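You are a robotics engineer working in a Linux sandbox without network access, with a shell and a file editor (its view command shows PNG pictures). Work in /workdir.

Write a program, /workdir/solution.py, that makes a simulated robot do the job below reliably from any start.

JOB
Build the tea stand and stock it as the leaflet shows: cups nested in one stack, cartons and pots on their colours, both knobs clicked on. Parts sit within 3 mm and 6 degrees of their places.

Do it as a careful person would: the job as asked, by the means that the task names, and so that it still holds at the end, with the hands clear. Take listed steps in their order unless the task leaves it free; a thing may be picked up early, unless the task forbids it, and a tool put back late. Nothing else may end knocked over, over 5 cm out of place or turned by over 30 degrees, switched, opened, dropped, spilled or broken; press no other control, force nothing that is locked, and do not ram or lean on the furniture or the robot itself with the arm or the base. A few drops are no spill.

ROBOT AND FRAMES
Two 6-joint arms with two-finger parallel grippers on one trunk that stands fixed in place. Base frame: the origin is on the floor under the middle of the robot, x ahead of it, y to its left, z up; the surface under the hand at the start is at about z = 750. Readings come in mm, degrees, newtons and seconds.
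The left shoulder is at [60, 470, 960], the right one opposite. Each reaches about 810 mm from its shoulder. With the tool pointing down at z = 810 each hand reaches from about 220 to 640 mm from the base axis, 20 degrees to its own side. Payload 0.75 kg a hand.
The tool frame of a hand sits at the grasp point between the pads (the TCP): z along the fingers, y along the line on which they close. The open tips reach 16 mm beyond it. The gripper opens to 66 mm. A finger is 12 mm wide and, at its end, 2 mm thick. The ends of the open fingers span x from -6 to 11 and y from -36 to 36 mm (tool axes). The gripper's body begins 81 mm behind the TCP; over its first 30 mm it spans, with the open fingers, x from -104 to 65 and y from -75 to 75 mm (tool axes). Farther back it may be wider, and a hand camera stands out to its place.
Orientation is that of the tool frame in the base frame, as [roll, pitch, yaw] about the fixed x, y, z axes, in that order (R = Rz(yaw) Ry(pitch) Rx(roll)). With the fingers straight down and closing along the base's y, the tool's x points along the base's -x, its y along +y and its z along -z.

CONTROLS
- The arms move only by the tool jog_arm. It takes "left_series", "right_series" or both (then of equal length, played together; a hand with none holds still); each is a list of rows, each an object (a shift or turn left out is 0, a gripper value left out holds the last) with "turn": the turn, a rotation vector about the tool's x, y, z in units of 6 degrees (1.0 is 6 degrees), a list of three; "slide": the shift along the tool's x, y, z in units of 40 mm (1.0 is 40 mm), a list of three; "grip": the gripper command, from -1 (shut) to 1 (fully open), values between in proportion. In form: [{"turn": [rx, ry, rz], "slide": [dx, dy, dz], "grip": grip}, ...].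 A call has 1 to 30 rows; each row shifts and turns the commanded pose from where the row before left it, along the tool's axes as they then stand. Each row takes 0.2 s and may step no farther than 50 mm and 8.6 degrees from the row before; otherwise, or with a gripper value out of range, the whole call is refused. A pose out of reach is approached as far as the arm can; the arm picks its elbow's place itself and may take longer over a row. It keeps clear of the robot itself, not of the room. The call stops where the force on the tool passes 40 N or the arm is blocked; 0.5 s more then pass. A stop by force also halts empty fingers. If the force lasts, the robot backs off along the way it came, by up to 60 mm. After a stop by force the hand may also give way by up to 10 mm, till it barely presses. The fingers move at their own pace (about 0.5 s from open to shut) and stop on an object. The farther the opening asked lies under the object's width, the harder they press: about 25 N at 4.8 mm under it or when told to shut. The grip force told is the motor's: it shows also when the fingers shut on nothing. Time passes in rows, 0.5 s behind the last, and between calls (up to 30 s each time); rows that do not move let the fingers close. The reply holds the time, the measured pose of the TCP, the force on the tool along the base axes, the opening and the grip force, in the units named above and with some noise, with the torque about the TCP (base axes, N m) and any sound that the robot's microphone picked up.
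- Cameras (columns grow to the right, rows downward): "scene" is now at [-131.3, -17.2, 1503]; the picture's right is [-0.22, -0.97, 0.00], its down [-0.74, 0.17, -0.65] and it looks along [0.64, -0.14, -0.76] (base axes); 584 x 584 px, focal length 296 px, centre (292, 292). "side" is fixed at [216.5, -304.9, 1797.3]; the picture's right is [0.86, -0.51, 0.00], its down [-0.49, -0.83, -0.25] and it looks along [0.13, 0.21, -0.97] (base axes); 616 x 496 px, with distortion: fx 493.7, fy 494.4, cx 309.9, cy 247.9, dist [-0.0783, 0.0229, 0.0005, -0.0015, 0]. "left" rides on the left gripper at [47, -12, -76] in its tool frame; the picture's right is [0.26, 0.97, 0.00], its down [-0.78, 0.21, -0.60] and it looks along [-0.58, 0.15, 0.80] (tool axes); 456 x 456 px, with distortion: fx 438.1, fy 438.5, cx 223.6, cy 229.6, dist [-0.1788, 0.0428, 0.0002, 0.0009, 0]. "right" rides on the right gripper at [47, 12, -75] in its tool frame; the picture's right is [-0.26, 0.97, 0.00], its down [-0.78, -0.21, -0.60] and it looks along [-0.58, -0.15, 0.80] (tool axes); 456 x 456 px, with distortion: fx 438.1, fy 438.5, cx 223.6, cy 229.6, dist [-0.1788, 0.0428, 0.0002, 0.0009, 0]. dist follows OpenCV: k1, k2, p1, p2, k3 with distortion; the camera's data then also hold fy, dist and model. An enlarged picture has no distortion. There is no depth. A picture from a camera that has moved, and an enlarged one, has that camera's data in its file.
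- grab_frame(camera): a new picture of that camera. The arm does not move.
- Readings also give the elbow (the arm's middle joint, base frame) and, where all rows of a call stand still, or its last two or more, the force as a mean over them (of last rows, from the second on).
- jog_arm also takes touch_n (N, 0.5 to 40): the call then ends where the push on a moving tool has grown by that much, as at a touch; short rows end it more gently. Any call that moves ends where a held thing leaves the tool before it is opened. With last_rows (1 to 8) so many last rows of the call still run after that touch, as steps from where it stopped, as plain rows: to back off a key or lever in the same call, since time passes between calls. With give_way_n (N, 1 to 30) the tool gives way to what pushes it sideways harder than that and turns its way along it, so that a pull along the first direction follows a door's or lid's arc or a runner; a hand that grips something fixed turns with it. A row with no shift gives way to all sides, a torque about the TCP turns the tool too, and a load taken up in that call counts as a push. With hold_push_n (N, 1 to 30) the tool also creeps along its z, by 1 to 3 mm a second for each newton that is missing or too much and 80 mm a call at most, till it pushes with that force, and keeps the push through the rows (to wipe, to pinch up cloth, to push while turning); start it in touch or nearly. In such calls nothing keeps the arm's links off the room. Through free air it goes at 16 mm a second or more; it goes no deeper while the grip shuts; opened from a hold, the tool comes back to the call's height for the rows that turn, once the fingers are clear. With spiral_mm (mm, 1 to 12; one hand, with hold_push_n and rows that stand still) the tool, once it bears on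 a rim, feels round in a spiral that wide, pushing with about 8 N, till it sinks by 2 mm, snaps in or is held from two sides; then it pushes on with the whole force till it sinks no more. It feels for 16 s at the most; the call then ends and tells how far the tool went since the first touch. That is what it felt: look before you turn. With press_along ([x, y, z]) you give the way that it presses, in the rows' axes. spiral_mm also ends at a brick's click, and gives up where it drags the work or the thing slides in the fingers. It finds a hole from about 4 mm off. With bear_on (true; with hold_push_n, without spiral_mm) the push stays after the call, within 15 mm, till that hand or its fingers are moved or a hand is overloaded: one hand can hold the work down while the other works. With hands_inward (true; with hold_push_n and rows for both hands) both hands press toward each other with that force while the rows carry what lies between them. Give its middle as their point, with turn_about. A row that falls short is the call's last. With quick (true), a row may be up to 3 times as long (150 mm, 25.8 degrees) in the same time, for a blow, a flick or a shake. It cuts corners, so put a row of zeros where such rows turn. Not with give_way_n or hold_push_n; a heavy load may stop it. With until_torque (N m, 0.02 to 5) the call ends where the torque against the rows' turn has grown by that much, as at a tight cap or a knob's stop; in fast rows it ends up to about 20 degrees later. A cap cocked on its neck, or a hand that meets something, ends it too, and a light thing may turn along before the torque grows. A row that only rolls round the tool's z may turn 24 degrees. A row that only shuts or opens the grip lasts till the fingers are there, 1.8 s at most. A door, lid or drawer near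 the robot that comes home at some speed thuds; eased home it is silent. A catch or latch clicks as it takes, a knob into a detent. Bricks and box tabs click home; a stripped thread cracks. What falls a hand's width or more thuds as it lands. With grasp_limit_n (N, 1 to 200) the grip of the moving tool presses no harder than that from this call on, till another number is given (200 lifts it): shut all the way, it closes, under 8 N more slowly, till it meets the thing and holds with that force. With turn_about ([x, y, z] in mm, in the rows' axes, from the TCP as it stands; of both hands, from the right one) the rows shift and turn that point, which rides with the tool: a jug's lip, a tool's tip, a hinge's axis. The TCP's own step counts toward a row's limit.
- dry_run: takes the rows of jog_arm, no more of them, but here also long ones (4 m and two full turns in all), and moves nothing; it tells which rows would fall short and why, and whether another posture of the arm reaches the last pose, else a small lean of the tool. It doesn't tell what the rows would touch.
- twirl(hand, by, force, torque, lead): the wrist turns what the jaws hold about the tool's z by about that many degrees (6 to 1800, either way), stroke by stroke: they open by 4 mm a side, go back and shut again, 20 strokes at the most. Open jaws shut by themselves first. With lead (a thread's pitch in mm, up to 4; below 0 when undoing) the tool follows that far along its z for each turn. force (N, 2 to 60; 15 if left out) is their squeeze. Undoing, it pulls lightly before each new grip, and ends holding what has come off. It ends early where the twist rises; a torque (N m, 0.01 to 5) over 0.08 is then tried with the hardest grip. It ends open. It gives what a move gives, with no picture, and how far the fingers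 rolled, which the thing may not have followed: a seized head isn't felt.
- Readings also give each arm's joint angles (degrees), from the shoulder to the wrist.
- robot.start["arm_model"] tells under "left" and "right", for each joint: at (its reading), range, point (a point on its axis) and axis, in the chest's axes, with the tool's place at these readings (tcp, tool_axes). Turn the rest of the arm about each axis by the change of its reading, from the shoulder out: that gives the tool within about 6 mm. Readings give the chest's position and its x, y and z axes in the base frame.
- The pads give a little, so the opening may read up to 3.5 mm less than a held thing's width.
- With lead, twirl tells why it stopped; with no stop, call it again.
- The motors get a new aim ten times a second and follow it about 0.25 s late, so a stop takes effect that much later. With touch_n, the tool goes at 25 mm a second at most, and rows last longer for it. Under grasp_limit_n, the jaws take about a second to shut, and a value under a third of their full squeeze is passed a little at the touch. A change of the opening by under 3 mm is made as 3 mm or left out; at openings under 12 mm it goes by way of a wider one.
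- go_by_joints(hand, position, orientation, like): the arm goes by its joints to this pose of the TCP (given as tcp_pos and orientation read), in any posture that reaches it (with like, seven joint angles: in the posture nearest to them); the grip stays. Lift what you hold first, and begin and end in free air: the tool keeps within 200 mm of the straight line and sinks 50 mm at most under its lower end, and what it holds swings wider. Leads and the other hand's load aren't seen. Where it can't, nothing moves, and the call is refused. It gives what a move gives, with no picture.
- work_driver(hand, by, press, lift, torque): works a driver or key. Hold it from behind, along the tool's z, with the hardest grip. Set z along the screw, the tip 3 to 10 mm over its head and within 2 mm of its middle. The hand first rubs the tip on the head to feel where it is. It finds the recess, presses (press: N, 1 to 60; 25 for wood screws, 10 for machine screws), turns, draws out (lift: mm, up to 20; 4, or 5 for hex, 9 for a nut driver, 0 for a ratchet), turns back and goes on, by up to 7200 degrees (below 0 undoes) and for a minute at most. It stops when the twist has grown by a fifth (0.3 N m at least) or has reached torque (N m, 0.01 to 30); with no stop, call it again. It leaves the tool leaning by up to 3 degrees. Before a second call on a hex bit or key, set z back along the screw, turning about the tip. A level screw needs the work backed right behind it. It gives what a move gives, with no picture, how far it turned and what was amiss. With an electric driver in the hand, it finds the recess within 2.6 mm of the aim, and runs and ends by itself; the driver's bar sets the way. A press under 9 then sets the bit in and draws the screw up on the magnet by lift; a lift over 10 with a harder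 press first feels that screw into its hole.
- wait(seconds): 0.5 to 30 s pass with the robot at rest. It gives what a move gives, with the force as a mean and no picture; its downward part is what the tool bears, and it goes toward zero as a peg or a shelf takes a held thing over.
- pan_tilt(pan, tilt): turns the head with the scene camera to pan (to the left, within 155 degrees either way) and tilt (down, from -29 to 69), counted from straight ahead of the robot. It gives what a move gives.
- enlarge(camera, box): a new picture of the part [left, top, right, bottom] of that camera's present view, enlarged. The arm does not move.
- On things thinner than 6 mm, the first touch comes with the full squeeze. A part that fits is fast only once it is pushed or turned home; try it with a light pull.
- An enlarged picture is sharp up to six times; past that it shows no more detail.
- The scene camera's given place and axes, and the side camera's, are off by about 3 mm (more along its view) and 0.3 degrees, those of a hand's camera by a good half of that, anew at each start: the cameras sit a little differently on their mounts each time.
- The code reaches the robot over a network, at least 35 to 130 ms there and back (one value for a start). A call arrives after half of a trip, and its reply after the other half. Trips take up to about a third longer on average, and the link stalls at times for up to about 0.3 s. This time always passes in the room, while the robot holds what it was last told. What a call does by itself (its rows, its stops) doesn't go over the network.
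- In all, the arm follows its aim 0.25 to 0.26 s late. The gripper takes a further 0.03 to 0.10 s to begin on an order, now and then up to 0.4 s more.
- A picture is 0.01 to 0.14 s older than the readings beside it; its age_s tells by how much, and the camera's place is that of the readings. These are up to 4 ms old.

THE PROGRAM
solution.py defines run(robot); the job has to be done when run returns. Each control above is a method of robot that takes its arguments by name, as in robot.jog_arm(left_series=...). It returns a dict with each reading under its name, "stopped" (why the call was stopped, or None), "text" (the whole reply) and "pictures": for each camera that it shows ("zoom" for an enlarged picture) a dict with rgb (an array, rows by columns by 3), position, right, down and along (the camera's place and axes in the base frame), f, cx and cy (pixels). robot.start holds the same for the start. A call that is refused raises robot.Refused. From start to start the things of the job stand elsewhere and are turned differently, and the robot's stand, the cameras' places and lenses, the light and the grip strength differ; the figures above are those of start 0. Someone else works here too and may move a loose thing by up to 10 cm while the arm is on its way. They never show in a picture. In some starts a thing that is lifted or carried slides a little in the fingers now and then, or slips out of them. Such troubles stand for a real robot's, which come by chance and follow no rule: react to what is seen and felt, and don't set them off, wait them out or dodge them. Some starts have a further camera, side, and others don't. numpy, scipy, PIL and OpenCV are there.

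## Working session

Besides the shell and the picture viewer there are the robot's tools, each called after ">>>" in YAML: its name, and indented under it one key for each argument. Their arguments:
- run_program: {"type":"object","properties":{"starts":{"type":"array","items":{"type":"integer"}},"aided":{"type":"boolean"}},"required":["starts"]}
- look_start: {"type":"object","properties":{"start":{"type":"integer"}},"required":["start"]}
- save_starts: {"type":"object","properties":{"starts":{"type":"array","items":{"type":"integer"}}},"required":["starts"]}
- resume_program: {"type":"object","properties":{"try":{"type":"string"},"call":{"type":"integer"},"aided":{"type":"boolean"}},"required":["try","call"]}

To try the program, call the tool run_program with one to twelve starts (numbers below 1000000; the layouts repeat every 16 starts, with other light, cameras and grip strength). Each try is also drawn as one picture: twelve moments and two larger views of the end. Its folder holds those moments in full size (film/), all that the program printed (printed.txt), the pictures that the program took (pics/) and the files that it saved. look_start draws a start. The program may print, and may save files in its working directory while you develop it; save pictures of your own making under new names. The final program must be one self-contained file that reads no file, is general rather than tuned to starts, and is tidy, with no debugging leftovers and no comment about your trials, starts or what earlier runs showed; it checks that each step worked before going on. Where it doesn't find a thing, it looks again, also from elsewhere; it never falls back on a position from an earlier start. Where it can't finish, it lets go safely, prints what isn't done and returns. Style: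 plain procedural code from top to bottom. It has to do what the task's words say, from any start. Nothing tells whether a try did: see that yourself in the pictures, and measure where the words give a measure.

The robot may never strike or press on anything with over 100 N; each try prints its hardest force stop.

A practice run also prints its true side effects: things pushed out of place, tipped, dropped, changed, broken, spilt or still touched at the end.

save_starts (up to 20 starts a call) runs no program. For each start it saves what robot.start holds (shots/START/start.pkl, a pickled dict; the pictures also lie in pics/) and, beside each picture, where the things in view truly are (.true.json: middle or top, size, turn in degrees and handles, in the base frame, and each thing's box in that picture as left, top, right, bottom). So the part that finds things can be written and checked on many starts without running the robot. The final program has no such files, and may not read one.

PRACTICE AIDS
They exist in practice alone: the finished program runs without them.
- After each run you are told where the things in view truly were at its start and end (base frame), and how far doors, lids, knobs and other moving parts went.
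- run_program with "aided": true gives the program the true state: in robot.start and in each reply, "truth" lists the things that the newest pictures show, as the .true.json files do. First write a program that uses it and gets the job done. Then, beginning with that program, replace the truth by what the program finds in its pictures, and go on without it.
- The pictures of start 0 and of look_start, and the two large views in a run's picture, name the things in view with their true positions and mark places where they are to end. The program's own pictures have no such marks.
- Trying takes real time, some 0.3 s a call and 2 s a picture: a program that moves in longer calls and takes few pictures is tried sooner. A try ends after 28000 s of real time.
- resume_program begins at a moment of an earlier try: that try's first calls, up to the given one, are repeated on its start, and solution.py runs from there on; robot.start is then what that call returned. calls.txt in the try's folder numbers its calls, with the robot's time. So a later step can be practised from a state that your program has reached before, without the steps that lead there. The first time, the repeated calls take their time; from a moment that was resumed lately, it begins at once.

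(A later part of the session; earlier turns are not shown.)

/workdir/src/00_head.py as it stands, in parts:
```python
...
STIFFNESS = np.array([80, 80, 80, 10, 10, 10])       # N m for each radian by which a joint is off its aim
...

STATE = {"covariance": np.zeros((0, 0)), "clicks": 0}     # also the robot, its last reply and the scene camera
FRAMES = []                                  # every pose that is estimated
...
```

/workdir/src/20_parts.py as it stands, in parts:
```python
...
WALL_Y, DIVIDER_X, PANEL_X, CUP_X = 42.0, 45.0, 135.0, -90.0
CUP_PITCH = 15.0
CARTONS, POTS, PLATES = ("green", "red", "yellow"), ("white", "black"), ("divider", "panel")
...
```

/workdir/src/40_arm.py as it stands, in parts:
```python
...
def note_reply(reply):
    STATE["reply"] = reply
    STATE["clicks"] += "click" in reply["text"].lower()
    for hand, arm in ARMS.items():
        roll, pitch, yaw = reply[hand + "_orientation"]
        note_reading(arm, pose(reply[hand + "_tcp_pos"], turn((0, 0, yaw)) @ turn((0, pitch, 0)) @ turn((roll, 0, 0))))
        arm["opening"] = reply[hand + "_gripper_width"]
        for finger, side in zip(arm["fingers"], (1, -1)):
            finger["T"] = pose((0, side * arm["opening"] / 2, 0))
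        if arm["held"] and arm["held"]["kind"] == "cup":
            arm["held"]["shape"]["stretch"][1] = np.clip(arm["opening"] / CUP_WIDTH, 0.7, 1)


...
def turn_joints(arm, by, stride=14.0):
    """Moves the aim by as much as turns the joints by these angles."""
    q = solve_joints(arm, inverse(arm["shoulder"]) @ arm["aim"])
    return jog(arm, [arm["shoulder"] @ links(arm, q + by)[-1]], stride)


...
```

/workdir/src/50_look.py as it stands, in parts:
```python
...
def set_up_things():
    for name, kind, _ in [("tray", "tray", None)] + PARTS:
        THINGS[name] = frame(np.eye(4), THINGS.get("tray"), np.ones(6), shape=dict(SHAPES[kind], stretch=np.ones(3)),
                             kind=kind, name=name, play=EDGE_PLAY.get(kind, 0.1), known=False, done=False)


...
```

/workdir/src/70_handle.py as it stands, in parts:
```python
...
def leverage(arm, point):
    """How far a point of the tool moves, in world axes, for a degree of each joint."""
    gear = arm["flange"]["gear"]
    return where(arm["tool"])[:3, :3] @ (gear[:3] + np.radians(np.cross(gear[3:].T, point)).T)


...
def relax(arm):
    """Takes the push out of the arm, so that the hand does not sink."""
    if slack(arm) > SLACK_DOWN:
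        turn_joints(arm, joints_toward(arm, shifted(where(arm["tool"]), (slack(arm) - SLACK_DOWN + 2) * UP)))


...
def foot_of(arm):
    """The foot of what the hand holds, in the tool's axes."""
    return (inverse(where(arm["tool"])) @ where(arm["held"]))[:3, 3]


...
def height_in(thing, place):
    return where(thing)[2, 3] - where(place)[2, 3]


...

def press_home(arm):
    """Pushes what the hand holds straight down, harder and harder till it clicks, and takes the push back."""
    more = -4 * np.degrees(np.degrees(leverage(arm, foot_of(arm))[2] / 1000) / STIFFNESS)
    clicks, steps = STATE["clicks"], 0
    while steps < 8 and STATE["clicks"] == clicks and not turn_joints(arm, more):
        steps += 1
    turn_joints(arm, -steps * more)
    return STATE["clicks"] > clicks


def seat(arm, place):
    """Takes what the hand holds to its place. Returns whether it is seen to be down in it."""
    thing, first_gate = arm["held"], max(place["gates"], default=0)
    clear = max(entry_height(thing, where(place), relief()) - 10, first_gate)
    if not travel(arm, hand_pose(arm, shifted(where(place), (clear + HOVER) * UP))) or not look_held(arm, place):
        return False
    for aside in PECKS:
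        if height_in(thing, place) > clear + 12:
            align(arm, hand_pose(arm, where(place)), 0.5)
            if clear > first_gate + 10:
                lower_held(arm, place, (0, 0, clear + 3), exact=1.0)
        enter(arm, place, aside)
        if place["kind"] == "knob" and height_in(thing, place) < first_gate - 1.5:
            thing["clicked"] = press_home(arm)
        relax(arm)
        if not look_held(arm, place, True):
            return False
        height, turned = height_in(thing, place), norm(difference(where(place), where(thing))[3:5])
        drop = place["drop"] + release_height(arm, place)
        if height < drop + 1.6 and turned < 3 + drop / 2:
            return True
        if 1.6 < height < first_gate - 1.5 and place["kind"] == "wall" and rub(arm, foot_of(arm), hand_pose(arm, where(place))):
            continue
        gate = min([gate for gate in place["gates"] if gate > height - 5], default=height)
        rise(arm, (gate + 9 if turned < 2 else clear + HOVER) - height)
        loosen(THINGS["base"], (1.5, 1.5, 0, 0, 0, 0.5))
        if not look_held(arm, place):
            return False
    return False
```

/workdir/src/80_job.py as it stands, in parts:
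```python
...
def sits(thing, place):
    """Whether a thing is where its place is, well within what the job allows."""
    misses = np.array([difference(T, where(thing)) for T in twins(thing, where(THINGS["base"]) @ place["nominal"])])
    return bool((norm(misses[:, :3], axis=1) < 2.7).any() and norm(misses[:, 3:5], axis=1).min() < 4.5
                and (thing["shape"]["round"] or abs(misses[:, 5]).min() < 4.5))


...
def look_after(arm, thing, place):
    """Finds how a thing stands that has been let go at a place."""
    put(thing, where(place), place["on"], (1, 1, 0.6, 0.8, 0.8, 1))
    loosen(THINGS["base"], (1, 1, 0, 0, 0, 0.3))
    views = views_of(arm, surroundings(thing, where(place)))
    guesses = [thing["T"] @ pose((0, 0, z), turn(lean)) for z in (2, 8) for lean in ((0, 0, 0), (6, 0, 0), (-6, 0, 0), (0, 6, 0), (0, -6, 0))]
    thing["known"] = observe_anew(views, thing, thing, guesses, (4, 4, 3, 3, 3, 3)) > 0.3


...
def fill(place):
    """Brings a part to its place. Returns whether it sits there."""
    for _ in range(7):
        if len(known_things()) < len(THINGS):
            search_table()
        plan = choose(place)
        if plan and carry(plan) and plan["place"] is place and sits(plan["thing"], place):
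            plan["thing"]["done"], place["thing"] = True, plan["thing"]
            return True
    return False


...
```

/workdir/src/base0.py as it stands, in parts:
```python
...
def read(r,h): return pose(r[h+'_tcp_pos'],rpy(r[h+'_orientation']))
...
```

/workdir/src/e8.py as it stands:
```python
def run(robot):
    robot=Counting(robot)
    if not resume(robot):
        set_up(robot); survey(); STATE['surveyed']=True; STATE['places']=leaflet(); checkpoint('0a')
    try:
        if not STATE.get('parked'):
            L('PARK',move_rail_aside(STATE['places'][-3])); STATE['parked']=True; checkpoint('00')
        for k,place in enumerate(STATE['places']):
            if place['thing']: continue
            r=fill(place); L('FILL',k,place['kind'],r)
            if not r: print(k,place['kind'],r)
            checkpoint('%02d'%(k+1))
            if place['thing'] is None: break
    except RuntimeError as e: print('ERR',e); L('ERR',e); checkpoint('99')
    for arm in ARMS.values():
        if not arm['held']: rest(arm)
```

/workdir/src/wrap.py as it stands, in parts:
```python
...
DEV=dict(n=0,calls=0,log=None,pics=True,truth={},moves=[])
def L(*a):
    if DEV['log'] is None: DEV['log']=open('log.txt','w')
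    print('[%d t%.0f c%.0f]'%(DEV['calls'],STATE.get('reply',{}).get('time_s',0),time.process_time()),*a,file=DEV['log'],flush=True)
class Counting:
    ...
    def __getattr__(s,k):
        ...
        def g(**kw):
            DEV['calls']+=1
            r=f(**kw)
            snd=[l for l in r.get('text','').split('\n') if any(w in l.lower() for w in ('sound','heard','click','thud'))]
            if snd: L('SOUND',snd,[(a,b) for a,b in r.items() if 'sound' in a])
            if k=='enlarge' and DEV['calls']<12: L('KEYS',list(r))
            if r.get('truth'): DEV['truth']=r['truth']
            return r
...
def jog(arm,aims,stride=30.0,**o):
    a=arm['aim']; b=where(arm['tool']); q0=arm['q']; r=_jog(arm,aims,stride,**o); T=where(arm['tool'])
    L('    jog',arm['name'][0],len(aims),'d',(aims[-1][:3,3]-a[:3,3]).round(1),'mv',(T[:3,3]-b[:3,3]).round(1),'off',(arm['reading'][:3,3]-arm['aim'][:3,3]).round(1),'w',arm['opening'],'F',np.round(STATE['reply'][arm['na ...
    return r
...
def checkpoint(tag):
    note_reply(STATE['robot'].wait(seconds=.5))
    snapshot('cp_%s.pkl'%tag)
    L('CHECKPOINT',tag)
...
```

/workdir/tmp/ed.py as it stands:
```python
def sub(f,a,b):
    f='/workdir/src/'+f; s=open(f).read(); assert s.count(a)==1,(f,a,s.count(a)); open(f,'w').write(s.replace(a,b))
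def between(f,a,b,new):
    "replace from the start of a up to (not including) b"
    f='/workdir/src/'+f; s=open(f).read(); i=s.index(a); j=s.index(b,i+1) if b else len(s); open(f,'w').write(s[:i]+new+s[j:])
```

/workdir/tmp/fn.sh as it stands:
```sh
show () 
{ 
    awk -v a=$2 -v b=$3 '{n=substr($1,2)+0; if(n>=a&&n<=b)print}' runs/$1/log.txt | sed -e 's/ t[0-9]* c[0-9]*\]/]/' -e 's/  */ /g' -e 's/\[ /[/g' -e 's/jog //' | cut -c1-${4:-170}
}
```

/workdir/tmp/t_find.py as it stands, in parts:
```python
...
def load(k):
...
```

```bash
cd /workdir; cat src/60_plan.py; . tmp/fn.sh; show 035_start0 1286 1345 200
```

```text
# ---------------------------------------------------------------- grasps
# A spot is where the middle of the pads lies on a thing: x, y, z, the turn and the roll of the line on which the
# fingers close, the width that they meet, and how little that hold is liked.

def spots_of(kind):
    if kind == "wall":
        return [(x, 0, 42, 0, 0, 6, (x / 70) ** 2) for x in (0, -22, 22, -68, 68, -95, 95, -115, 115)]
    if kind == "divider":
        return [(x, 0, z, 0, 0, 6, (x / 70) ** 2 + cost) for x in (0, -16, 16, -32, 32, -45, 45) for z, cost in ((50, 0), (57, 0.5))]
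    if kind == "panel":
        places = ((0, 118), (12, 116), (23, 98), (34, 78), (44, 58))
        return [(side * x, 0, z, 0, 0, 6, (x / 70) ** 2) for x, z in places for side in (1, -1) if x or side > 0]
    if kind == "rail":
        holds = ((0, 10.5, 0), (-11, 8, 0.4), (11, 8, 0.4), (-22, 7, 1), (22, 7, 1), (-30, 7, 1.8), (30, 7, 1.8))
        return [(side * x, 0, z, 0, roll, 24, (x / 45) ** 2 + cost) for roll, z, cost in holds
                for x in (0, 20, 40, 55, 70, 110, 125, 140) for side in (1, -1) if x or side > 0]
    if kind in CARTONS:
        spots = [(0, y, z, 90, 0, 56, abs(y) / 15 + cost) for y in (0, -4, 4) for z, cost in ((63, 0), (69, 0.3), (73, 1))]
        return spots + [(x, 0, 63, 0, 0, 22, (x / 30) ** 2) for x in (0, -14, 14)]
    if kind in POTS:
        return [(0, 0, 56, 0, 0, 34, 0), (0, 0, 63, 0, 0, 34, 0.4)]
    return [(0, 0, 55, 0, 0, 58, 0)] if kind == "cup" else [(0, 0, 11, 0, 0, 20, 0)]


def grasps_of(kind):
    """All poses of the tool, in a thing's axes, that take it with the palm clear of it, and how it is then held."""
    body = SHAPES[kind]
    if "grasps" not in body:
        body["grasps"] = []
        palms = np.vstack([skin(arm["palm"]["shape"])[::3] for arm in ARMS.values()])
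        for (x, y, z, yaw, roll, width, cost), lean in itertools.product(spots_of(kind), np.arange(-67.5, 68, 7.5)):
            hand = pose(rotation=turn((0, lean + 180, 0))) @ pose(-PAD)
            T, held = flat(x, y, z, yaw) @ pose(rotation=turn((roll, 0, 0))) @ hand, flat(x, y, z + 3.5 * bool(roll), yaw) @ hand
            if distance_to(body, np.eye(4), apply(T, palms)).min() > 8:
                depth = body["high"][2] - apply(T, finger_points(width))[:, 2].min()
                body["grasps"].append(dict(T=T, held=held, width=width, opening=min(width + (13 if roll else 18), 66), depth=depth,
                                           cost=cost + 0.6 * (lean / 60) ** 2))
    return body["grasps"]


def twins(thing, T):
    """The poses in which a thing looks the same as in T."""
    return np.array([T @ flat(0, 0, 0, yaw) for yaw in range(0, 360, 15 if thing["shape"]["round"] else 180)])


# ---------------------------------------------------------------- choosing arms and grasps
# A site is one end of a transfer for one arm: it knows the tool's poses for each grasp and each twin of the thing's pose.

def entry_height(thing, T, land):
    """How far above its place a thing is clear of all that stands near."""
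    return 10 - min(height_over(land, apply(T, skin(thing["shape"])))[2], 0)


def site(arm, thing, T, land, grasps, taking):
    places = twins(thing, T)
    poses = places[None] @ np.array([grasp["T" if taking else "held"] for grasp in grasps])[:, None]
    above = poses.copy()
    above[..., 2, 3] += HOVER + (np.array([[grasp["depth"]] for grasp in grasps]) if taking else entry_height(thing, T, land) - 10)
    q = joints_for(arm, poses)
    bounds = strain(arm, q) + strain(arm, joints_for(arm, above)) + 0.2 * (q[..., 3] / 150) ** 2 + 0.2 * (q[..., 5] / 150) ** 2
    return dict(arm=arm, land=land, grasps=grasps, places=places, poses=poses, q=q, bounds=bounds, taking=taking, rated={})


def rate(end, index):
    """The cost of a grasp at a site, with the room that it leaves, and the twin pose for which that holds."""
    if index not in end["rated"]:
        grasp, best = end["grasps"][index], (np.inf, None)
        fingers = finger_points(grasp["opening"] if end["taking"] else min(grasp["width"] + RELEASE, 66))
        for twin in np.argsort(end["bounds"][index]):
            if end["bounds"][index, twin] >= best[0]:
                break
            finger_room = room(end["land"], apply(end["poses"][index, twin], fingers))
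            arm_room = room(end["land"], arm_points(end["arm"], end["q"][index, twin])) if finger_room > 1 else 0
            if arm_room > 4:
                cost = end["bounds"][index, twin] + 3 / finger_room + 12 / arm_room - 15 / MARGINS[-1]
                best = min(best, (cost, end["places"][twin]), key=lambda item: item[0])
        end["rated"][index] = best
    return end["rated"][index]


def best_grasps(ends, count=1, limit=np.inf):
    """The best grasps that serve at all these sites, as (cost, index) pairs."""
    grasps = ends[0]["grasps"]
    bounds = np.array([grasp["cost"] for grasp in grasps]) + sum(end["bounds"].min(1) for end in ends)
    found = []
    for index in np.argsort(bounds):
        if bounds[index] >= (found[-1][0] if len(found) == count else limit):
            break
        cost = grasps[index]["cost"]
        for end in ends:
            cost = cost + rate(end, index)[0] if cost < limit else np.inf
        if cost < limit:
            found = sorted(found + [(cost, index)])[:count]
    return found


def transfer(cost, source, target, index):
    return dict(cost=cost, arm=source["arm"], grasp=source["grasps"][index], start=rate(source, index)[1], end=rate(target, index)[1])


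def free_places(thing, land):
    """Poses on the tray or the table in which a thing would stand well apart from all others."""
    tray, places = where(THINGS["tray"]), []
    if thing["kind"] in PLATES:
        holders = [tray @ flat(x, y, 0) for x in (-110, 110) for y in (-145.7, -92.8)]
        return [T for T in holders if height_over(land, apply(T, skin(thing["shape"])))[2] > -10.5]
    foot = skin(thing["shape"])[skin(thing["shape"])[:, 2] < 12]
    for x, y, yaw in itertools.product(range(-540, 541, 45), range(-160, 121, 40), (0,) if thing["shape"]["round"] else range(0, 180, 30)):
        local = flat(x, y, 0 if abs(x) < 372 else TABLE_Z - TRAY_Z, yaw)
        points = apply(local, foot)
        if abs(points[:, 0]).max() < 600 and points[:, 1].min() > -205 and height_over(land, apply(tray, points))[-1] > -1:
            places.append(tray @ local)
    return places


def plan_relay(thing, sources, targets, land):
    """The first of two transfers, by way of a free place, or None."""
    firsts, seconds = ([(end, best_grasps([end], 14)) for end in ends] for ends in (sources, targets))
    found = []
    for T in free_places(thing, land):
        halves = [[(end, [index for _, index in good], np.array([cost for cost, _ in good]),
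                    site(end["arm"], thing, T, land, [end["grasps"][index] for _, index in good], not end["taking"]))
                   for end, good in ends if good] for ends in (firsts, seconds)]
        if all(halves):
            found.append((sum(min((costs + stop["bounds"].min(1)).min() for _, _, costs, stop in half) for half in halves), halves))
    best = dict(cost=np.inf)
    for bound, halves in sorted(found, key=lambda item: item[0])[:40]:
        if bound < best["cost"]:
            first, second = (min(((cost + rate(stop, k)[0], end, indices[k], rate(stop, k)[1]) for end, indices, costs, stop in half
                                  for k, cost in enumerate(costs)), key=lambda item: item[0]) for half in halves)
            if first[0] + second[0] < best["cost"]:
                _, end, index, place = first
                best = dict(cost=first[0] + second[0], arm=end["arm"], grasp=end["grasps"][index], start=rate(end, index)[1], end=place)
    return best if "arm" in best else None


def sites_for(thing, goal):
    land, grasps = relief(without=thing), grasps_of(thing["kind"])
    return land, *([site(arm, thing, T, land, grasps, T is not goal) for arm in ARMS.values()] for T in (where(thing), goal))


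def plan_direct(sources, targets):
    found = [transfer(cost, *ends, index) for ends in zip(sources, targets) for cost, index in best_grasps(ends)]
    return min(found, key=lambda plan: plan["cost"], default=None)


[1286] CHECKPOINT 17
[1286] relay knob 1 left cost 6.1 at [0. 0. 11.] w20 along [0.25 -0.44 -0.86] RELAY [-45. -120. 0.]
[1286] relay knob 2 left cost 6.8 at [0. 0. 11.] w20 along [0.49 -0.14 -0.86] RELAY [-45. -120. 0.]
[1286] PLAN knob knob 1 left cost 6.1 at [0. 0. 11.] w20 along [0.25 -0.44 -0.86] RELAY [-45. -120. 0.]
[1288] r 28 d [-138.1 -392.5 76.7] mv [-138.3 -396.7 74.1] off [-0.8 -0.1 -6.2] w 66.0 F [7 -5 1] 
[1289] look 70 r0.88 corr 0.3 
[1291] l 1 d [-2.8 2.6 4.5] mv [-1.6 0.4 1.2] off [-1.6 0.4 -1.8] w 39.0 F [2 -1 -1] 
[1293] l 31 d [198.6 -202.3 -225.5] mv [198.3 -201.8 -225.3] off [-1.8 0.4 0.3] w 39.0 F [-10 9 2] 
[1296] look 71 s0.94 r0.89 l0.86 corr 0.4 
[1297] l 1 d [-0.2 0.3 -13.3] mv [1.5 -0.9 -10.8] off [-0.1 -0.9 2.9] w 39.0 F [-5 3 4] 
[1298] l 1 d [-0.8 0.5 -6.2] mv [1.4 -0.8 -2.6] off [2.1 -2.2 6.4] w 39.0 F [1 0 3] 
[1299] l 1 d [-1.5 0.9 -5. ] mv [-1.6 1. -4.7] off [2. -2.1 6.7] w 39.0 F [1 -1 4] 
[1300] l 1 d [-0.1 0.1 -3. ] mv [-0.1 0.4 -3.2] off [2.1 -1.8 6.5] w 39.0 F [2 -1 3] 
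[1301] l 1 d [-0.4 -0.1 -3. ] mv [-1.3 0.1 -4.3] off [1.1 -1.6 5.2] w 39.0 F [-4 3 3] 
[1304] look 72 s0.95 r0.89 l0.88 corr 0.5 
[1305] l 1 d [0.6 -0.2 -9. ] mv [0.8 0.2 -6.9] off [1.3 -1.2 7.2] w 39.0 F [0 0 4] 
[1306] l 1 d [0. -0.3 -5.9] mv [-0.4 0.2 -7. ] off [0.9 -0.7 6.1] w 39.0 F [-2 2 4] 
[1307] l 1 d [0.7 -0.6 -3. ] mv [0.7 -0.2 -3.8] off [0.9 -0.3 5.3] w 39.0 F [-3 2 4] 
[1308] l 1 d [-0.1 -0.4 -2.3] mv [-0.9 -0.2 -3.9] off [0.1 -0.1 3.7] w 39.0 F [-11 9 7] 
[1309] l 1 d [0.9 -0.3 -0. ] mv [0.7 -1.3 0. ] off [-0.1 -1.1 3.7] w 39.1 F [-12 9 4] 
[1311] l 1 d [0.4 -0.4 47.9] mv [-2.2 1.5 32.3] off [-2.9 -0.4 -12. ] w 19.0 F [13 -9 -4] 
[1312] l 1 d [-0.1 0.1 8. ] mv [-0.5 0.8 6.1] off [-3.3 0.3 -13.9] w 19.0 F [9 -5 -5] 
[1315] look 73 s0.94 r0.92 l0.69 corr 0.3 slip [0.1 -0. -0.1 -0. -0. 0. ] 0.50[0, 0, 46] at 
[1315] look 74 s0.94 r0.92 l0.84 corr 0.3 slip [0. 0. 0.1 -0. -0.1 0. ] 0.91[0, 0, 86] at 
[1315] PICK knob 1 True 19.0
[1316] l 5 d [-3.4 1. 139. ] mv [-2. -0.9 134.6] off [-1. -1. -18.5] w 19.0 F [0 0 -5] [-22.87 -237.44 177.28 0.28 -1.97 -15.7 ]
[1318] l 29 d [-189.5 -150.1 2.1] mv [-185.8 -149.8 11.1] off [3.4 -1.2 -7.6] w 19.0 F [5 -12 1] [-2.14 -0.97 188.59 -0.11 -1.02 0.86]
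[1319] l 6 d [-0.2 -1.1 -167.1] mv [-0. -0.7 -151.7] off [2.3 -1.8 8. ] w 19.0 F [1 -2 4] [-3.01 -0.37 37.01 -0.11 0.5 0.35]
[1322] look 75 s0.90 r0.72 l1.00 corr 0.4 slip [-0.3 -0. -0.7 -0.3 0.6 0. ] 0.93[0, 44, 90] at [-3.56 -0.21 36.01 -0.5 1.2 0.45] 
[1323] l 1 d [-2.3 2.4 0. ] mv [-4.1 0.2 -3.8] off [0.5 -4. 4.1] w 19.0 F [0 -3 1] [-0.4 2.78 32.16 0.29 0.31 0.1 ]
[1324] l 1 d [1.7 2.2 -0. ] mv [-0.9 2.8 -1.9] off [-2.1 -3.4 2.2] w 19.0 F [0 -2 1] [2.44 1.45 30.2 -0.04 -0.59 -0.2 ]
[1325] l 1 d [2.6 -0.6 -0. ] mv [3. 1.6 -0.2] off [-1.7 -1.2 2. ] w 19.0 F [-2 5 2] [1.49 -1.9 30.03 -0.48 -0.5 -0.46]
[1326] l 1 d [-0.4 -2.3 0. ] mv [0.2 -1.6 0.7] off [-1.1 -0.5 2.7] w 19.0 F [-4 11 2] [0.11 -0.87 30.77 -0.04 -0.1 -0.2 ]
[1327] l 1 d [-0.2 -0. -14.3] mv [0.7 -1.1 -11.9] off [-0.3 -1.7 5.1] w 19.0 F [-2 4 2] [-1.23 -0.61 18.89 0.04 0.2 -0.04]
[1328] l 1 d [-0.2 0.1 -8.9] mv [-0.4 1.6 -11.8] off [-0.6 -0.2 2.2] w 19.0 F [-5 11 3] [0.27 -1.43 7.06 -0.05 -0.2 0.02]
[1329] l 1 d [-0.2 -0.2 -3.8] mv [0.3 -0.2 -3. ] off [-0.1 -0.2 2.9] w 19.0 F [-4 11 4] [-0.1 -1.55 4.07 -0.05 -0.1 0.12]
[1330] l 1 d [-0.2 -0.2 -2.5] mv [0.5 -1. -0.3] off [0.6 -1.1 5.1] w 19.0 F [-5 12 6] [-1.21 -1.22 3.79 0.03 0.1 0.17]
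[1331] l 1 d [-0.4 0.1 -2.5] mv [0.5 -1. 0. ] off [1.6 -2.1 7.6] w 19.0 F [-5 9 7] [-2.36 -0.84 3.83 0.37 0.51 0.27]
[1332] l 1 d [-1. 0.5 -2.4] mv [0. -1.3 -0.2] off [2.5 -4. 9.9] w 19.0 F [-1 5 6] [-3.35 0.13 3.66 0.71 0.71 0.17]
[1332] lower -1.0 False [-3.35 0.13 3.66 0.71 0.71 0.17]
[1332] ENTER (0, 0) [-3.35 0.13 3.66 0.71 0.71 0.17]
[1333] l 1 d [0.1 -0. 6.3] mv [0.1 0. 0. ] off [2.5 -3.9 3.5] w 19.0 F [-2 0 1] [-3.42 0.05 3.66 0.72 0.71 0.17]
[1336] look 76 s0.91 r0.69 l1.00 corr 0.2 slip [-0.2 -0.1 0. -0.2 0.6 0. ] 0.94[0, 48, 92] at [-3.49 0.1 3.62 0.56 1.27 0.22] 
[1337] l 1 d [0.6 -0.4 16.7] mv [-2.3 4.7 0.3] off [-0.3 1.1 -12.8] w 19.0 F [2 -2 -5] [1.79 -1.62 3.78 0.07 -0.44 0.31]
[1338] l 1 d [0.1 0.4 8.8] mv [-0.1 -0.2 7.8] off [-0.4 0.6 -13.9] w 19.0 F [4 -8 -5] [1.75 -1.48 11.59 0.08 -0.55 0.3 ]
[1341] look 77 s0.92 r0.67 l1.00 corr 0.2 slip [0. -0. 0. -0. 0. 0.] 0.92[0, 48, 92] at [1.64 -1.45 11.43 0.06 -0.54 0.33] 
[1342] l 1 d [-0.6 0.4 -13. ] mv [0.7 -2.2 1.8] off [0.9 -2. 0.9] w 19.0 F [-1 2 1] [-0.6 -0.36 13.32 0.4 0.26 0.03]
[1343] l 1 d [-0.2 0.3 -7.6] mv [0.5 -1.2 -3.6] off [1.6 -3.6 4.9] w 19.0 F [-2 3 4] [-1.9 0.07 9.76 0.48 0.67 0.09]
[1344] l 1 d [-0.5 0.5 -4.8] mv [-0.4 0.6 -4.5] off [1.7 -3.4 5.2] w 19.0 F [-1 2 3] [-1.15 -0.11 5.25 0.57 0.47 0.34]
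[1345] l 1 d [0.1 -0.1 -2.8] mv [0. -0.3 -1.6] off [1.6 -3.6 6.4] w 19.0 F [-1 0 4] [-1.39 0.09 3.67 0.65 0.57 0.29]
```

```bash
cd /workdir; . tmp/fn.sh; grep -n "SOUND\|PRESS\|PLAN\|SEAT\|CARRY\|SITS" runs/035_start0/log.txt | awk -F'[][ ]' '{ if ($2+0>=1286) print }' | cut -c1-220 | head -40; python -c "
import cv2,numpy as np
a=[cv2.imread('runs/035_start0/v%03d.jpg'%k) for k in (72,76)]
cv2.imwrite('tmp/a.jpg',np.vstack(a))"
```

```text
502:[1286 t1280 c124] PLAN knob knob 1 left cost 6.1 at [ 0.  0. 11.] w20 along [ 0.25 -0.44 -0.86] RELAY [ -45. -120.    0.]
672:[1486 t1460 c169] SEAT False
814:[1650 t1617 c232] SEAT False
826:[1662 t1628 c234] CARRY False
829:[1662 t1628 c239] PLAN knob knob 1 left cost 6.0 at [ 0.  0. 11.] w20 along [ 0.25 -0.43 -0.86] RELAY [ -45. -120.    0.]
869:[1711 t1685 c249] SEAT True
874:[1717 t1689 c250] CARRY True
875:[1717 t1689 c251] PLAN knob knob 1 right cost 1.4 at [ 0.  0. 11.] w20 along [ 0. -0. -1.]
924:[1774 t1757 c267] SOUND ['heard: snap'] []
930:[1778 t1762 c267]   PRESS False [ 6.44 -1.4  30.37 -0.4  -4.8   0.04]
1038:[1900 t1898 c347] SOUND ['heard: pop'] []
1049:[1907 t1904 c347] SOUND ['heard: snap'] []
1051:[1908 t1905 c347] SOUND ['heard: pop'] []
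1054:[1909 t1908 c347]   PRESS False [ 5.86 -0.92 17.8  -0.51 -3.8  -0.16]
1087:[1942 t1939 c359]   PRESS False [ 5.47 -0.54 20.01 -0.33 -3.68 -0.29]
1129:[1983 t1978 c371]   PRESS False [ 4.53  2.08 20.16  1.28 -2.24  0.26]
1161:[2015 t2010 c384]   PRESS False [ 3.77  1.02 20.83 -0.26 -3.54  0.08]
1165:[2022 t2016 c394] SEAT False
1183:[2041 t2038 c398] SEAT True
1188:[2047 t2043 c399] CARRY False
1189:[2047 t2043 c400] PLAN knob knob 1 right cost 1.4 at [ 0.  0. 11.] w20 along [ 0. -0. -1.]
1235:[2099 t2098 c420] SOUND ['heard: snap'] []
1239:[2102 t2101 c420] SOUND ['heard: pop'] []
1242:[2103 t2103 c420]   PRESS False [11.3  -2.86 33.48  0.08 -6.13 -0.65]
1274:[2135 t2136 c434]   PRESS False [ 6.73  0.68 21.2  -0.89 -2.89  0.22]
1305:[2166 t2173 c452]   PRESS False [ 2.89  0.17 21.52  0.41 -1.98  0.03]
1338:[2199 t2209 c469]   PRESS False [ 6.54 -0.02 20.17 -0.12 -4.19 -0.02]
1372:[2233 t2247 c485]   PRESS False [ 4.63  0.32 20.79 -0.41 -2.85 -0.07]
1407:[2268 t2284 c501]   PRESS False [ 5.89 -0.33 20.73  0.05 -3.    0.1 ]
1438:[2299 t2319 c518]   PRESS False [ 6.15  0.01 21.95 -0.33 -3.77  0.01]
1471:[2332 t2355 c533]   PRESS False [ 5.42  0.82 19.22  0.2  -2.78  0.1 ]
1508:[2369 t2392 c548]   PRESS False [ 3.05  1.09 21.2   0.51 -2.56 -0.01]
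1540:[2401 t2424 c561]   PRESS False [ 4.31  0.54 19.98 -0.03 -3.   -0.12]
1544:[2408 t2431 c570] SEAT False
1563:[2428 t2456 c580] SEAT True
1568:[2434 t2463 c581] CARRY False
1569:[2434 t2463 c582] PLAN knob knob 1 right cost 1.5 at [ 0.  0. 11.] w20 along [ 0.  0. -1.]
1617:[2488 t2517 c598] SOUND ['heard: snap'] []
1621:[2491 t2520 c598] SOUND ['heard: pop'] []
1624:[2492 t2522 c598]   PRESS False [10.36 -3.08 34.76 -0.28 -6.41 -0.4 ]
```

View /workdir/tmp/a.jpg

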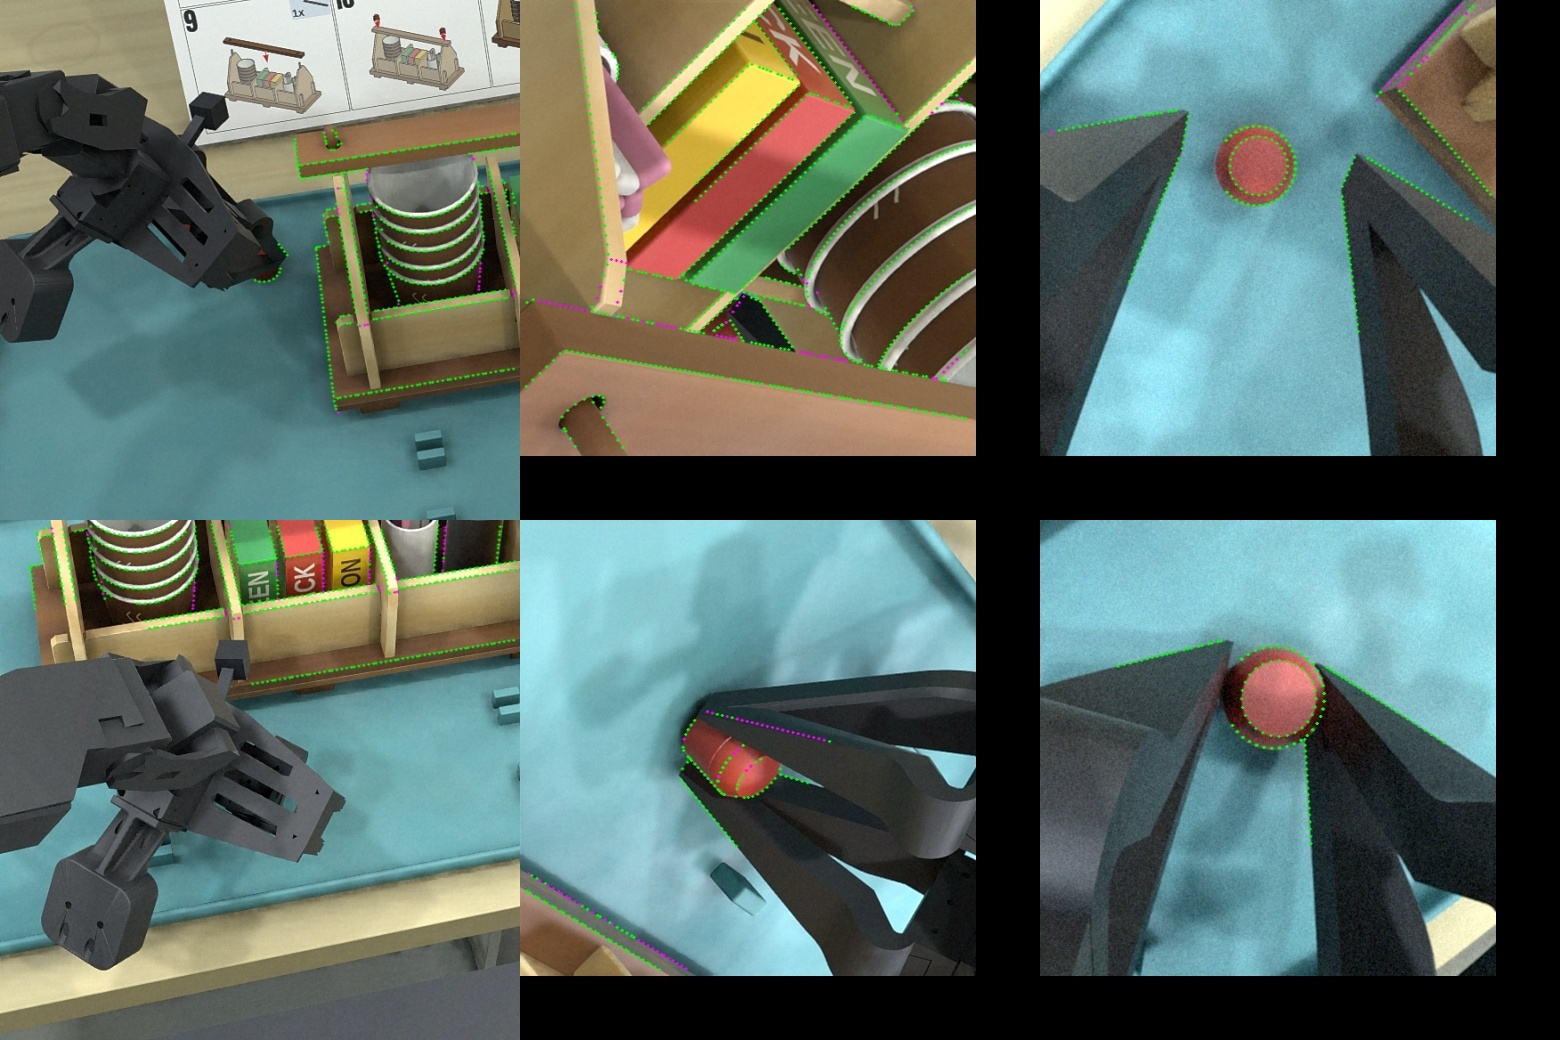

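```bash
cd /workdir; . tmp/fn.sh; show 035_start0 1752 1790 210; show 035_start0 2090 2108 210; grep -i -n "snap\|pop" runs/035_start0/calls.txt | head -5; sed -n 1770,1780p runs/035_start0/calls.txt | cut -c1-300
```

```text
[1752] r 16 d [121.1 -173.7 137.2] mv [123.7 -171.3 141.3] off [-0.4 2.7 -6.9] w 17.9 F [13 7 2] [0.99 2.52 64.09 0.62 0.85 0.52]
[1753] r 1 d [-0.2 -0.1 -30. ] mv [-1.4 -0.8 -25.9] off [-1.6 1.9 -2.8] w 17.9 F [9 4 1] [-0.54 2.55 38.21 0.64 0.45 0.18]
[1756] look 128 s0.90 l0.60 r0.79 corr 0.4 slip [-0.3 -0. 0.2 -0.1 -0. 0. ] 0.53[19, 5, 42] at [-0.6 2.71 38.05 0.37 0.55 0.19] POOR [('base', (0.46), 24)]
[1757] r 1 d [1.4 -2.6 -0. ] mv [0.9 -1. -3.4] off [-2.1 3.5 -6.2] w 17.9 F [10 6 2] [0.4 1.58 34.66 -0.11 0.23 0.2 ]
[1758] r 1 d [-1.3 -1.5 -13. ] mv [0.1 -1.5 -7.1] off [-0.7 3.5 -0.3] w 17.9 F [4 1 3] [-0.22 0.21 27.56 -0.21 0.12 0.09]
[1759] r 1 d [-0.3 -0. -5.3] mv [-1.4 -0.8 -5.1] off [-1.7 2.8 -0.1] w 17.9 F [3 2 2] [-1.9 0.21 22.46 -0.21 0.32 -0.02]
[1760] r 1 d [1. 0.4 -3.7] mv [0.6 0.4 -1.4] off [-2.1 2.8 2.3] w 17.9 F [1 0 3] [-1.12 0.27 21.08 -0.2 0.12 -0.02]
[1760] lower 21.0 True [-1.12 0.27 21.08 -0.2 0.12 -0.02]
[1763] look 129 s0.89 l0.58 r0.78 corr 0.3 slip [-0.1 -0. 0.1 -0.1 -0.2 -0. ] 0.50[14, 3, 45] at [-1.1 0.09 21.4 -0.2 -0.05 0.02] POOR [('base', (0.47), 30), ('black pot', (0.43), 35)]
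[1764] r 1 d [0.6 0.3 -3.2] mv [1.2 0.3 -2.8] off [-1.5 2.8 2.7] w 17.9 F [1 1 4] [0.16 -0.26 18.6 -0.19 -0.16 0.01]
[1765] r 1 d [-0.4 0. -1.8] mv [-0.4 -0.2 -2. ] off [-1.5 2.5 2.5] w 17.9 F [1 1 4] [-0.29 -0.24 16.6 -0.19 -0.16 0.01]
[1766] r 1 d [0.2 0.3 -1.5] mv [-0.1 -0.2 -1.8] off [-1.8 2.1 2.2] w 17.9 F [1 1 4] [-0.51 -0.36 14.79 -0.19 -0.06 0.01]
[1767] r 1 d [0.2 0.4 -0. ] mv [0.4 0.2 -1.8] off [-1.6 1.8 0.4] w 17.9 F [3 2 3] [-0.07 -0.37 12.99 -0.19 -0.06 0.01]
[1767] lower 14.5 True [-0.07 -0.37 12.99 -0.19 -0.06 0.01]
[1768] r 1 d [-0.5 0. -3.5] mv [0.2 0.3 -2.4] off [-0.9 2.1 1.5] w 17.9 F [2 1 4] [0.34 -0.19 10.61 -0.18 -0.36 -0.1 ]
[1769] r 1 d [-0.5 -0.2 -2.1] mv [-0.6 0.3 -1.8] off [-0.9 2.6 1.8] w 17.9 F [1 1 2] [-0.13 0.42 8.8 0.01 -0.06 -0.11]
[1769] lower 9.5 True [-0.13 0.42 8.8 0.01 -0.06 -0.11]
[1770] r 1 d [-0.2 -0.1 -4.9] mv [-0.2 -0.4 -3.6] off [-1. 2.2 3.2] w 17.9 F [0 1 3] [-0.47 0.2 5.2 0.12 -0.15 -0.12]
[1771] r 1 d [-0. -0. -2.8] mv [-0.4 -0.2 -2.5] off [-1.4 2.1 3.5] w 17.9 F [2 2 4] [-0.92 0.23 2.7 0.12 -0.16 -0.12]
[1772] r 1 d [-0. -0. -2.5] mv [0.6 0.3 -0.7] off [-0.7 2.4 5.3] w 17.9 F [0 1 6] [-0.19 0.2 2.01 0.12 -0.36 -0.13]
[1773] r 1 d [-0. -0. -2.5] mv [0.6 0.4 0. ] off [-0.1 2.8 7.8] w 17.9 F [2 2 11] [0.59 0.28 2.02 0.23 -0.56 -0.13]
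[1773] lower -1.0 False [0.59 0.28 2.02 0.23 -0.56 -0.13]
[1773] ENTER (0, 0) [0.59 0.28 2.02 0.23 -0.56 -0.13]
[1774] SOUND ['heard: snap'] []
[1774] r 1 d [-4.2 -2. -14.2] mv [-0.1 -0.4 -2. ] off [4. 4.4 19.9] w 17.9 F [2 0 20] [0.33 -0.07 0.02 0.03 -0.66 -0.03]
[1775] r 1 d [-4.6 -2.2 -13.9] mv [-0.1 0.2 -1.2] off [8.5 6.7 32.7] w 17.8 F [0 -2 29] [0.31 0.17 -1.18 0.04 -0.56 -0.13]
[1776] r 1 d [-5. -2.4 -13.7] mv [0.1 -0.2 0. ] off [13.6 8.9 46.3] w 17.8 F [-6 -3 37] [0.3 -0.04 -1.18 0.13 -0.56 -0.13]
[1777] r 1 d [-5.4 -2.6 -13.4] mv [-0.3 0.3 0. ] off [0. 0. 0.] w 17.8 F [1 1 2] STOP stopped in row 2 (right hand): the force on the tool passed its limit at 42 N (the readings are from after the stop); the co
[1778] r 1 d [9.5 4.5 44.2] mv [5.1 1. 31.7] off [-4.4 -3.3 -12.9] w 17.8 F [1 0 -7] [6.44 -1.4 30.37 -0.4 -4.8 0.04]
[1778] PRESS False [6.44 -1.4 30.37 -0.4 -4.8 0.04]
[1781] look 130 s0.50 l0.00 r0.50 corr 0.0 slip [-0. 0.2 -0.3 -0. 0. -0. ] 0.57[14, 0, 56] at [5.23 -0.44 29.94 -0.38 -4.79 0.02] base [0.2 1.5 0. 0. -0. 0. ] POOR [('second panel', (0.06), 88), ('rail', (0.09)
[1782] r 1 d [-0.3 -0.2 8.1] mv [2. 0.5 8.8] off [-2.2 -2.6 -12.1] w 17.8 F [-1 -1 -6] [7.32 -1.07 38.77 -0.46 -5.19 -0.08]
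[1785] look 131 s0.49 l0.00 r0.46 corr 0.1 slip [-0. 0. -0.2 -0. 0.3 -0. ] 0.54[13, 0, 48] at [7.44 -1.05 38.59 -0.46 -4.95 -0.06] POOR [('second panel', (0.13), 90), ('rail', (0.06), 282), ('red carton', (0.47
[1786] r 1 d [-5.7 -2.2 0.1] mv [-5.4 -2.1 11.7] off [-1.9 -2.4 -0.2] w 17.8 F [-11 -6 -4] [0.66 -0.17 50.38 -0.07 -1.44 -0.18]
[1787] r 1 d [-0.1 -0. 0.1] mv [-0.6 0.2 -0.3] off [-2.4 -2.2 -0.5] w 17.8 F [-10 -4 -4] [-0.17 0.37 50.11 0.18 -0.13 0.14]
[1788] r 1 d [-0.3 -0.4 -15. ] mv [4.3 2. -4.1] off [2.2 0.2 10.3] w 17.8 F [5 2 12] [4.95 0. 45.97 0.13 -1.44 0.12]
[1789] r 1 d [-3.4 -1.9 -11.1] mv [-4.2 -2.1 -15.3] off [1.4 -0.1 6.2] w 17.8 F [2 2 2] [-0.17 0.23 30.71 0.19 -0.24 0.11]
[1790] r 1 d [1. 0.3 -4.4] mv [0.8 0.3 -5.2] off [1.2 -0.1 5.4] w 17.8 F [1 0 4] [0.67 0.09 25.5 0.09 -0.24 0.1 ]
[2090] r 1 d [-0.3 0.2 -1.5] mv [-0.2 0. -1.5] off [2.3 0.7 6.2] w 17.9 F [2 1 4] [-0.13 -0.32 15.88 -0.08 -0.77 -0.06]
[2091] r 1 d [-0. 0.2 -1.4] mv [-0.1 0. -2.6] off [2.2 0.5 5. ] w 17.9 F [0 1 3] [-0.22 -0.25 13.28 -0.08 -0.77 -0.07]
[2091] lower 14.5 True [-0.22 -0.25 13.28 -0.08 -0.77 -0.07]
[2092] r 1 d [0. 0.2 -1.7] mv [0.1 -0.1 -1.8] off [2.3 0.2 4.9] w 17.9 F [-2 -1 3] [-0.24 -0.35 11.47 0.01 -0.56 -0.07]
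[2093] r 1 d [0. 0.3 -1.5] mv [0.5 0.1 -1.2] off [2.8 0. 5.2] w 17.9 F [1 1 4] [0.3 -0.52 10.27 -0.08 -0.76 -0.07]
[2094] r 1 d [-0.5 0.2 -1.3] mv [0.2 0.1 -0.5] off [3.5 -0.1 6. ] w 17.9 F [1 0 4] [0.53 -0.53 9.77 -0.08 -0.76 -0.07]
[2094] lower 9.5 True [0.53 -0.53 9.77 -0.08 -0.76 -0.07]
[2095] r 1 d [-0.1 -0.1 -4.8] mv [-0.6 -0.3 -4.6] off [2.9 -0.3 6.3] w 17.9 F [1 0 4] [-0.14 -0.46 5.16 -0.09 -0.76 -0.08]
[2096] r 1 d [-0. -0. -2.8] mv [0.3 0.3 -3.3] off [3.3 0. 5.7] w 17.9 F [2 0 3] [0.27 -0.32 1.86 -0.09 -0.76 -0.09]
[2097] r 1 d [-0. -0. -2.5] mv [0.4 0.3 -0.2] off [3.7 0.3 8. ] w 17.9 F [1 1 8] [0.82 -0.26 1.67 -0.08 -0.96 -0.09]
[2098] r 1 d [-0.1 -0. -2.5] mv [0.3 0.7 -0.4] off [4.1 1.1 10.1] w 17.9 F [3 2 13] [1.49 0.24 1.29 0.03 -1.15 -0.1 ]
[2098] lower -1.0 False [1.49 0.24 1.29 0.03 -1.15 -0.1 ]
[2098] ENTER (0, 0) [1.49 0.24 1.29 0.03 -1.15 -0.1 ]
[2099] SOUND ['heard: snap'] []
[2099] r 1 d [-4.4 -2.2 -14.2] mv [-0.1 -0.3 -1.1] off [8.3 3. 23.2] w 18.1 F [2 1 20] [1.37 0.01 0.2 -0.06 -1.55 -0.11]
[2100] r 1 d [-4.8 -2.4 -14. ] mv [-0.1 -1.8 -1.3] off [13. 3.6 35.9] w 17.8 F [-2 -2 30] [0.32 -1.46 -1.12 0.12 -1.24 -0.41]
[2101] r 1 d [-5.2 -2.6 -13.7] mv [0.2 -1. -0.2] off [18.4 5.2 49.3] w 17.8 F [-3 -2 39] [0.01 -2.39 -1.33 0.32 -1.23 -0.61]
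[2102] SOUND ['heard: pop'] []
[2102] r 1 d [-5.6 -2.8 -13.4] mv [-0.3 0.1 0.8] off [0. 0. 0.] w 17.8 F [1 0 3] STOP stopped in row 2 (right hand): the force on the tool passed its limit at 40 N (the readings are from after the stop); the co
[2103] r 1 d [9.8 4.8 44.6] mv [9. 4.4 34.1] off [-0.8 -0.2 -10.9] w 17.8 F [1 0 -5] [11.3 -2.86 33.48 0.08 -6.13 -0.65]
[2103] PRESS False [11.3 -2.86 33.48 0.08 -6.13 -0.65]
[2106] look 166 s0.58 l0.43 r0.00 corr 0.3 slip [0. -0.2 1.6 -0.1 -0.7 0. ] 0.66[15, 4, 0] at [10.99 -2.97 35.32 0.02 -6.81 -0.69] POOR [('second panel', (0.4), 129), ('rail', (0.15), 248), ('black pot', (0.46)
1770 1754.7 s jog_arm
1771 1755.5 s jog_arm
1772 1756.2 s jog_arm
1773 1757.0 s jog_arm
1774 1758.0 s jog_arm
1775 1758.9 s jog_arm
1776 1759.8 s jog_arm
1777 1760.8 s jog_arm
1778 1762.1 s jog_arm
1779 1762.1 s enlarge
1780 1762.2 s enlarge
```

```bash
cd /workdir; cat > tmp/p1.py <<'EOF'
exec(open('tmp/ed.py').read())
sub('20_parts.py','CUP_PITCH = 15.0','CUP_PITCH = 13.3')
sub('00_head.py','"clicks": 0}','"snaps": 0}')
sub('40_arm.py','''    STATE["clicks"] += "click" in reply["text"].lower()
''','''    for line in reply["text"].lower().splitlines():
        if line.strip().startswith("heard"):
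            STATE["snaps"] += line.count("snap") + line.count("click") - line.count("pop")
''')
between('70_handle.py','def press_home(arm):','def seat(arm, place):','''def press_home(arm, snaps):
    """Pushes what the hand holds straight down, harder and harder till it snaps on, and takes the push back."""
    more = -2 * np.degrees(np.degrees(leverage(arm, foot_of(arm))[2] / 1000) / STIFFNESS)
    aim = arm["aim"]
    for _ in range(5):
        if STATE["snaps"] > snaps or turn_joints(arm, more):
            break
    jog(arm, [aim])


''')
sub('70_handle.py','''        if place["kind"] == "knob" and height_in(thing, place) < first_gate - 1.5:
            thing["clicked"] = press_home(arm)
        relax(arm)
''','''        if place["kind"] == "knob" and height_in(thing, place) < first_gate - 3:
            press_home(arm, snaps)
            if STATE["snaps"] > snaps:
                thing["snapped"] = True
                return True
        relax(arm)
''')
sub('70_handle.py','''    thing, first_gate = arm["held"], max(place["gates"], default=0)
    clear =''','''    thing, first_gate, snaps = arm["held"], max(place["gates"], default=0), STATE["snaps"]
    clear =''')
sub('70_handle.py','''        if height < drop + 1.6 and turned < 3 + drop / 2:
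            return True
''','''        if height < drop + (1.6 if place["gates"] or place["below"] else 6) and turned < 3 + drop / 2 and place["kind"] != "knob":
            return True
''')
sub('80_job.py','''plan["place"] is place and sits(plan["thing"], place):''','''plan["place"] is place and (plan["thing"]["snapped"] or sits(plan["thing"], place)):''')
sub('80_job.py','''(4, 4, 3, 3, 3, 3)) > 0.3
''','''(4, 4, 3, 3, 3, 3)) > 0.3 or thing["snapped"]
''')
sub('50_look.py','known=False, done=False)','known=False, done=False, snapped=False)')
sub('wrap.py',"""            DEV['calls']+=1
""","""            DEV['calls']+=1
            if DEV['calls']>DEV.get('cap',1e9): DEV['cap']=1e9; raise RuntimeError('call cap')
""")
sub('e8.py',"""            r=fill(place);""","""            DEV['cap']=min(DEV['calls']+450,2500)
            r=fill(place);""")
sub('e8.py',"""    except RuntimeError as e: print('ERR',e); L('ERR',e); checkpoint('99')
""","""    except RuntimeError as e: print('ERR',e); L('ERR',e); checkpoint('99'); return
    DEV['cap']=1e9
""")
sub('e8.py',"""            L('PARK',""","""            DEV['cap']=DEV['calls']+300
            L('PARK',""")
EOF
cat tmp/ed.py; python tmp/p1.py; ./build.sh e8; grep -n "heard" runs/035_start0/printed.txt | head -3; python - <<'EOF'
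import pickle
S=pickle.load(open('/workdir/runs/035_start0/cp_17.pkl','rb'))[0]
print(S['reply']['text']); print(list(S['reply']))
EOF
df -h /workdir | tail -1; du -sh runs; free -g
```

```text
def sub(f,a,b):
    f='/workdir/src/'+f; s=open(f).read(); assert s.count(a)==1,(f,a,s.count(a)); open(f,'w').write(s.replace(a,b))
def between(f,a,b,new):
    "replace from the start of a up to (not including) b"
    f='/workdir/src/'+f; s=open(f).read(); i=s.index(a); j=s.index(b,i+1) if b else len(s); open(f,'w').write(s[:i]+new+s[j:])
time_s: 1279.9
left_tcp_pos: [339.9, 261.4, 1040.1]
left_orientation: [-139.8, 18.2, 134.2]
left_contact_force: [-0.8, -0.4, -0.1]
left_mean force: [-0.03, 0.13, 0.07]
left_ft_torque: [0.02, -0.03, 0.03]
left_gripper_width: 66.0
left_finger_force: 0.0
left_joint angles: [14.0, -0.1, 0.0, 104.6, 42.4, 87.3, -45.2]
left_elbow: [116.8, 456.0, 1260.0]
right_tcp_pos: [465.5, -141.1, 955.1]
right_orientation: [179.9, -1.6, -88.6]
right_contact_force: [0.4, -0.3, -2.1]
right_mean force: [-0.06, 0.2, -2.47]
right_ft_torque: [0.0, -0.06, -0.02]
right_gripper_width: 34.1
right_finger_force: 0.1
right_joint angles: [39.5, 36.4, 0.0, 55.7, -1.3, 88.9, -51.9]
right_elbow: [234.1, -326.1, 1165.8]
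chest position: [-0.2, 0.0, 959.8]
chest axes: [[1.0, 0.0, 0.0], [0.0, 1.0, 0.0], [0.0, 0.0, 1.0]]
head pan, tilt: [-12.8, 49.4]
['stopped', 'text', 'time_s', 'left_tcp_pos', 'left_orientation', 'left_contact_force', 'left_mean force', 'left_ft_torque', 'left_gripper_width', 'left_finger_force', 'left_joint angles', 'left_elbow', 'right_tcp_pos', 'right_orientation', 'right_contact_force', 'right_mean force', 'right_ft_torque', 'right_gripper_width', 'right_finger_force', 'right_joint angles', 'right_elbow', 'chest position', 'chest axes', 'head pan, tilt', 'pictures']
/dev/vda        252G  4.1G   78G   6% /
2.7G	runs
               total        used        free      shared  buff/cache   available
Mem:               3           0           3           0           0           3
Swap:              0           0           0
```

```bash
cd /workdir; ls runs | sed 's/_.*//' | uniq -c | tail -12; free -m; (nohup bash -c 'for i in $(seq 1 400); do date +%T; free -m | sed -n 2p; ps -eo rss,pcpu,cmd --sort=-rss | head -4 | cut -c1-100; ps -e | grep -c python; sleep 60; done' > tmp/mon.txt 2>&1 &)
```

```text
      4 024
      2 025
      1 026
      2 027
      1 028
      1 029
      1 030
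      6 031
      4 032
      2 033
      1 034
      1 035
               total        used        free      shared  buff/cache   available
Mem:            3984         325        3611          13         276        3658
Swap:              0           0           0
```

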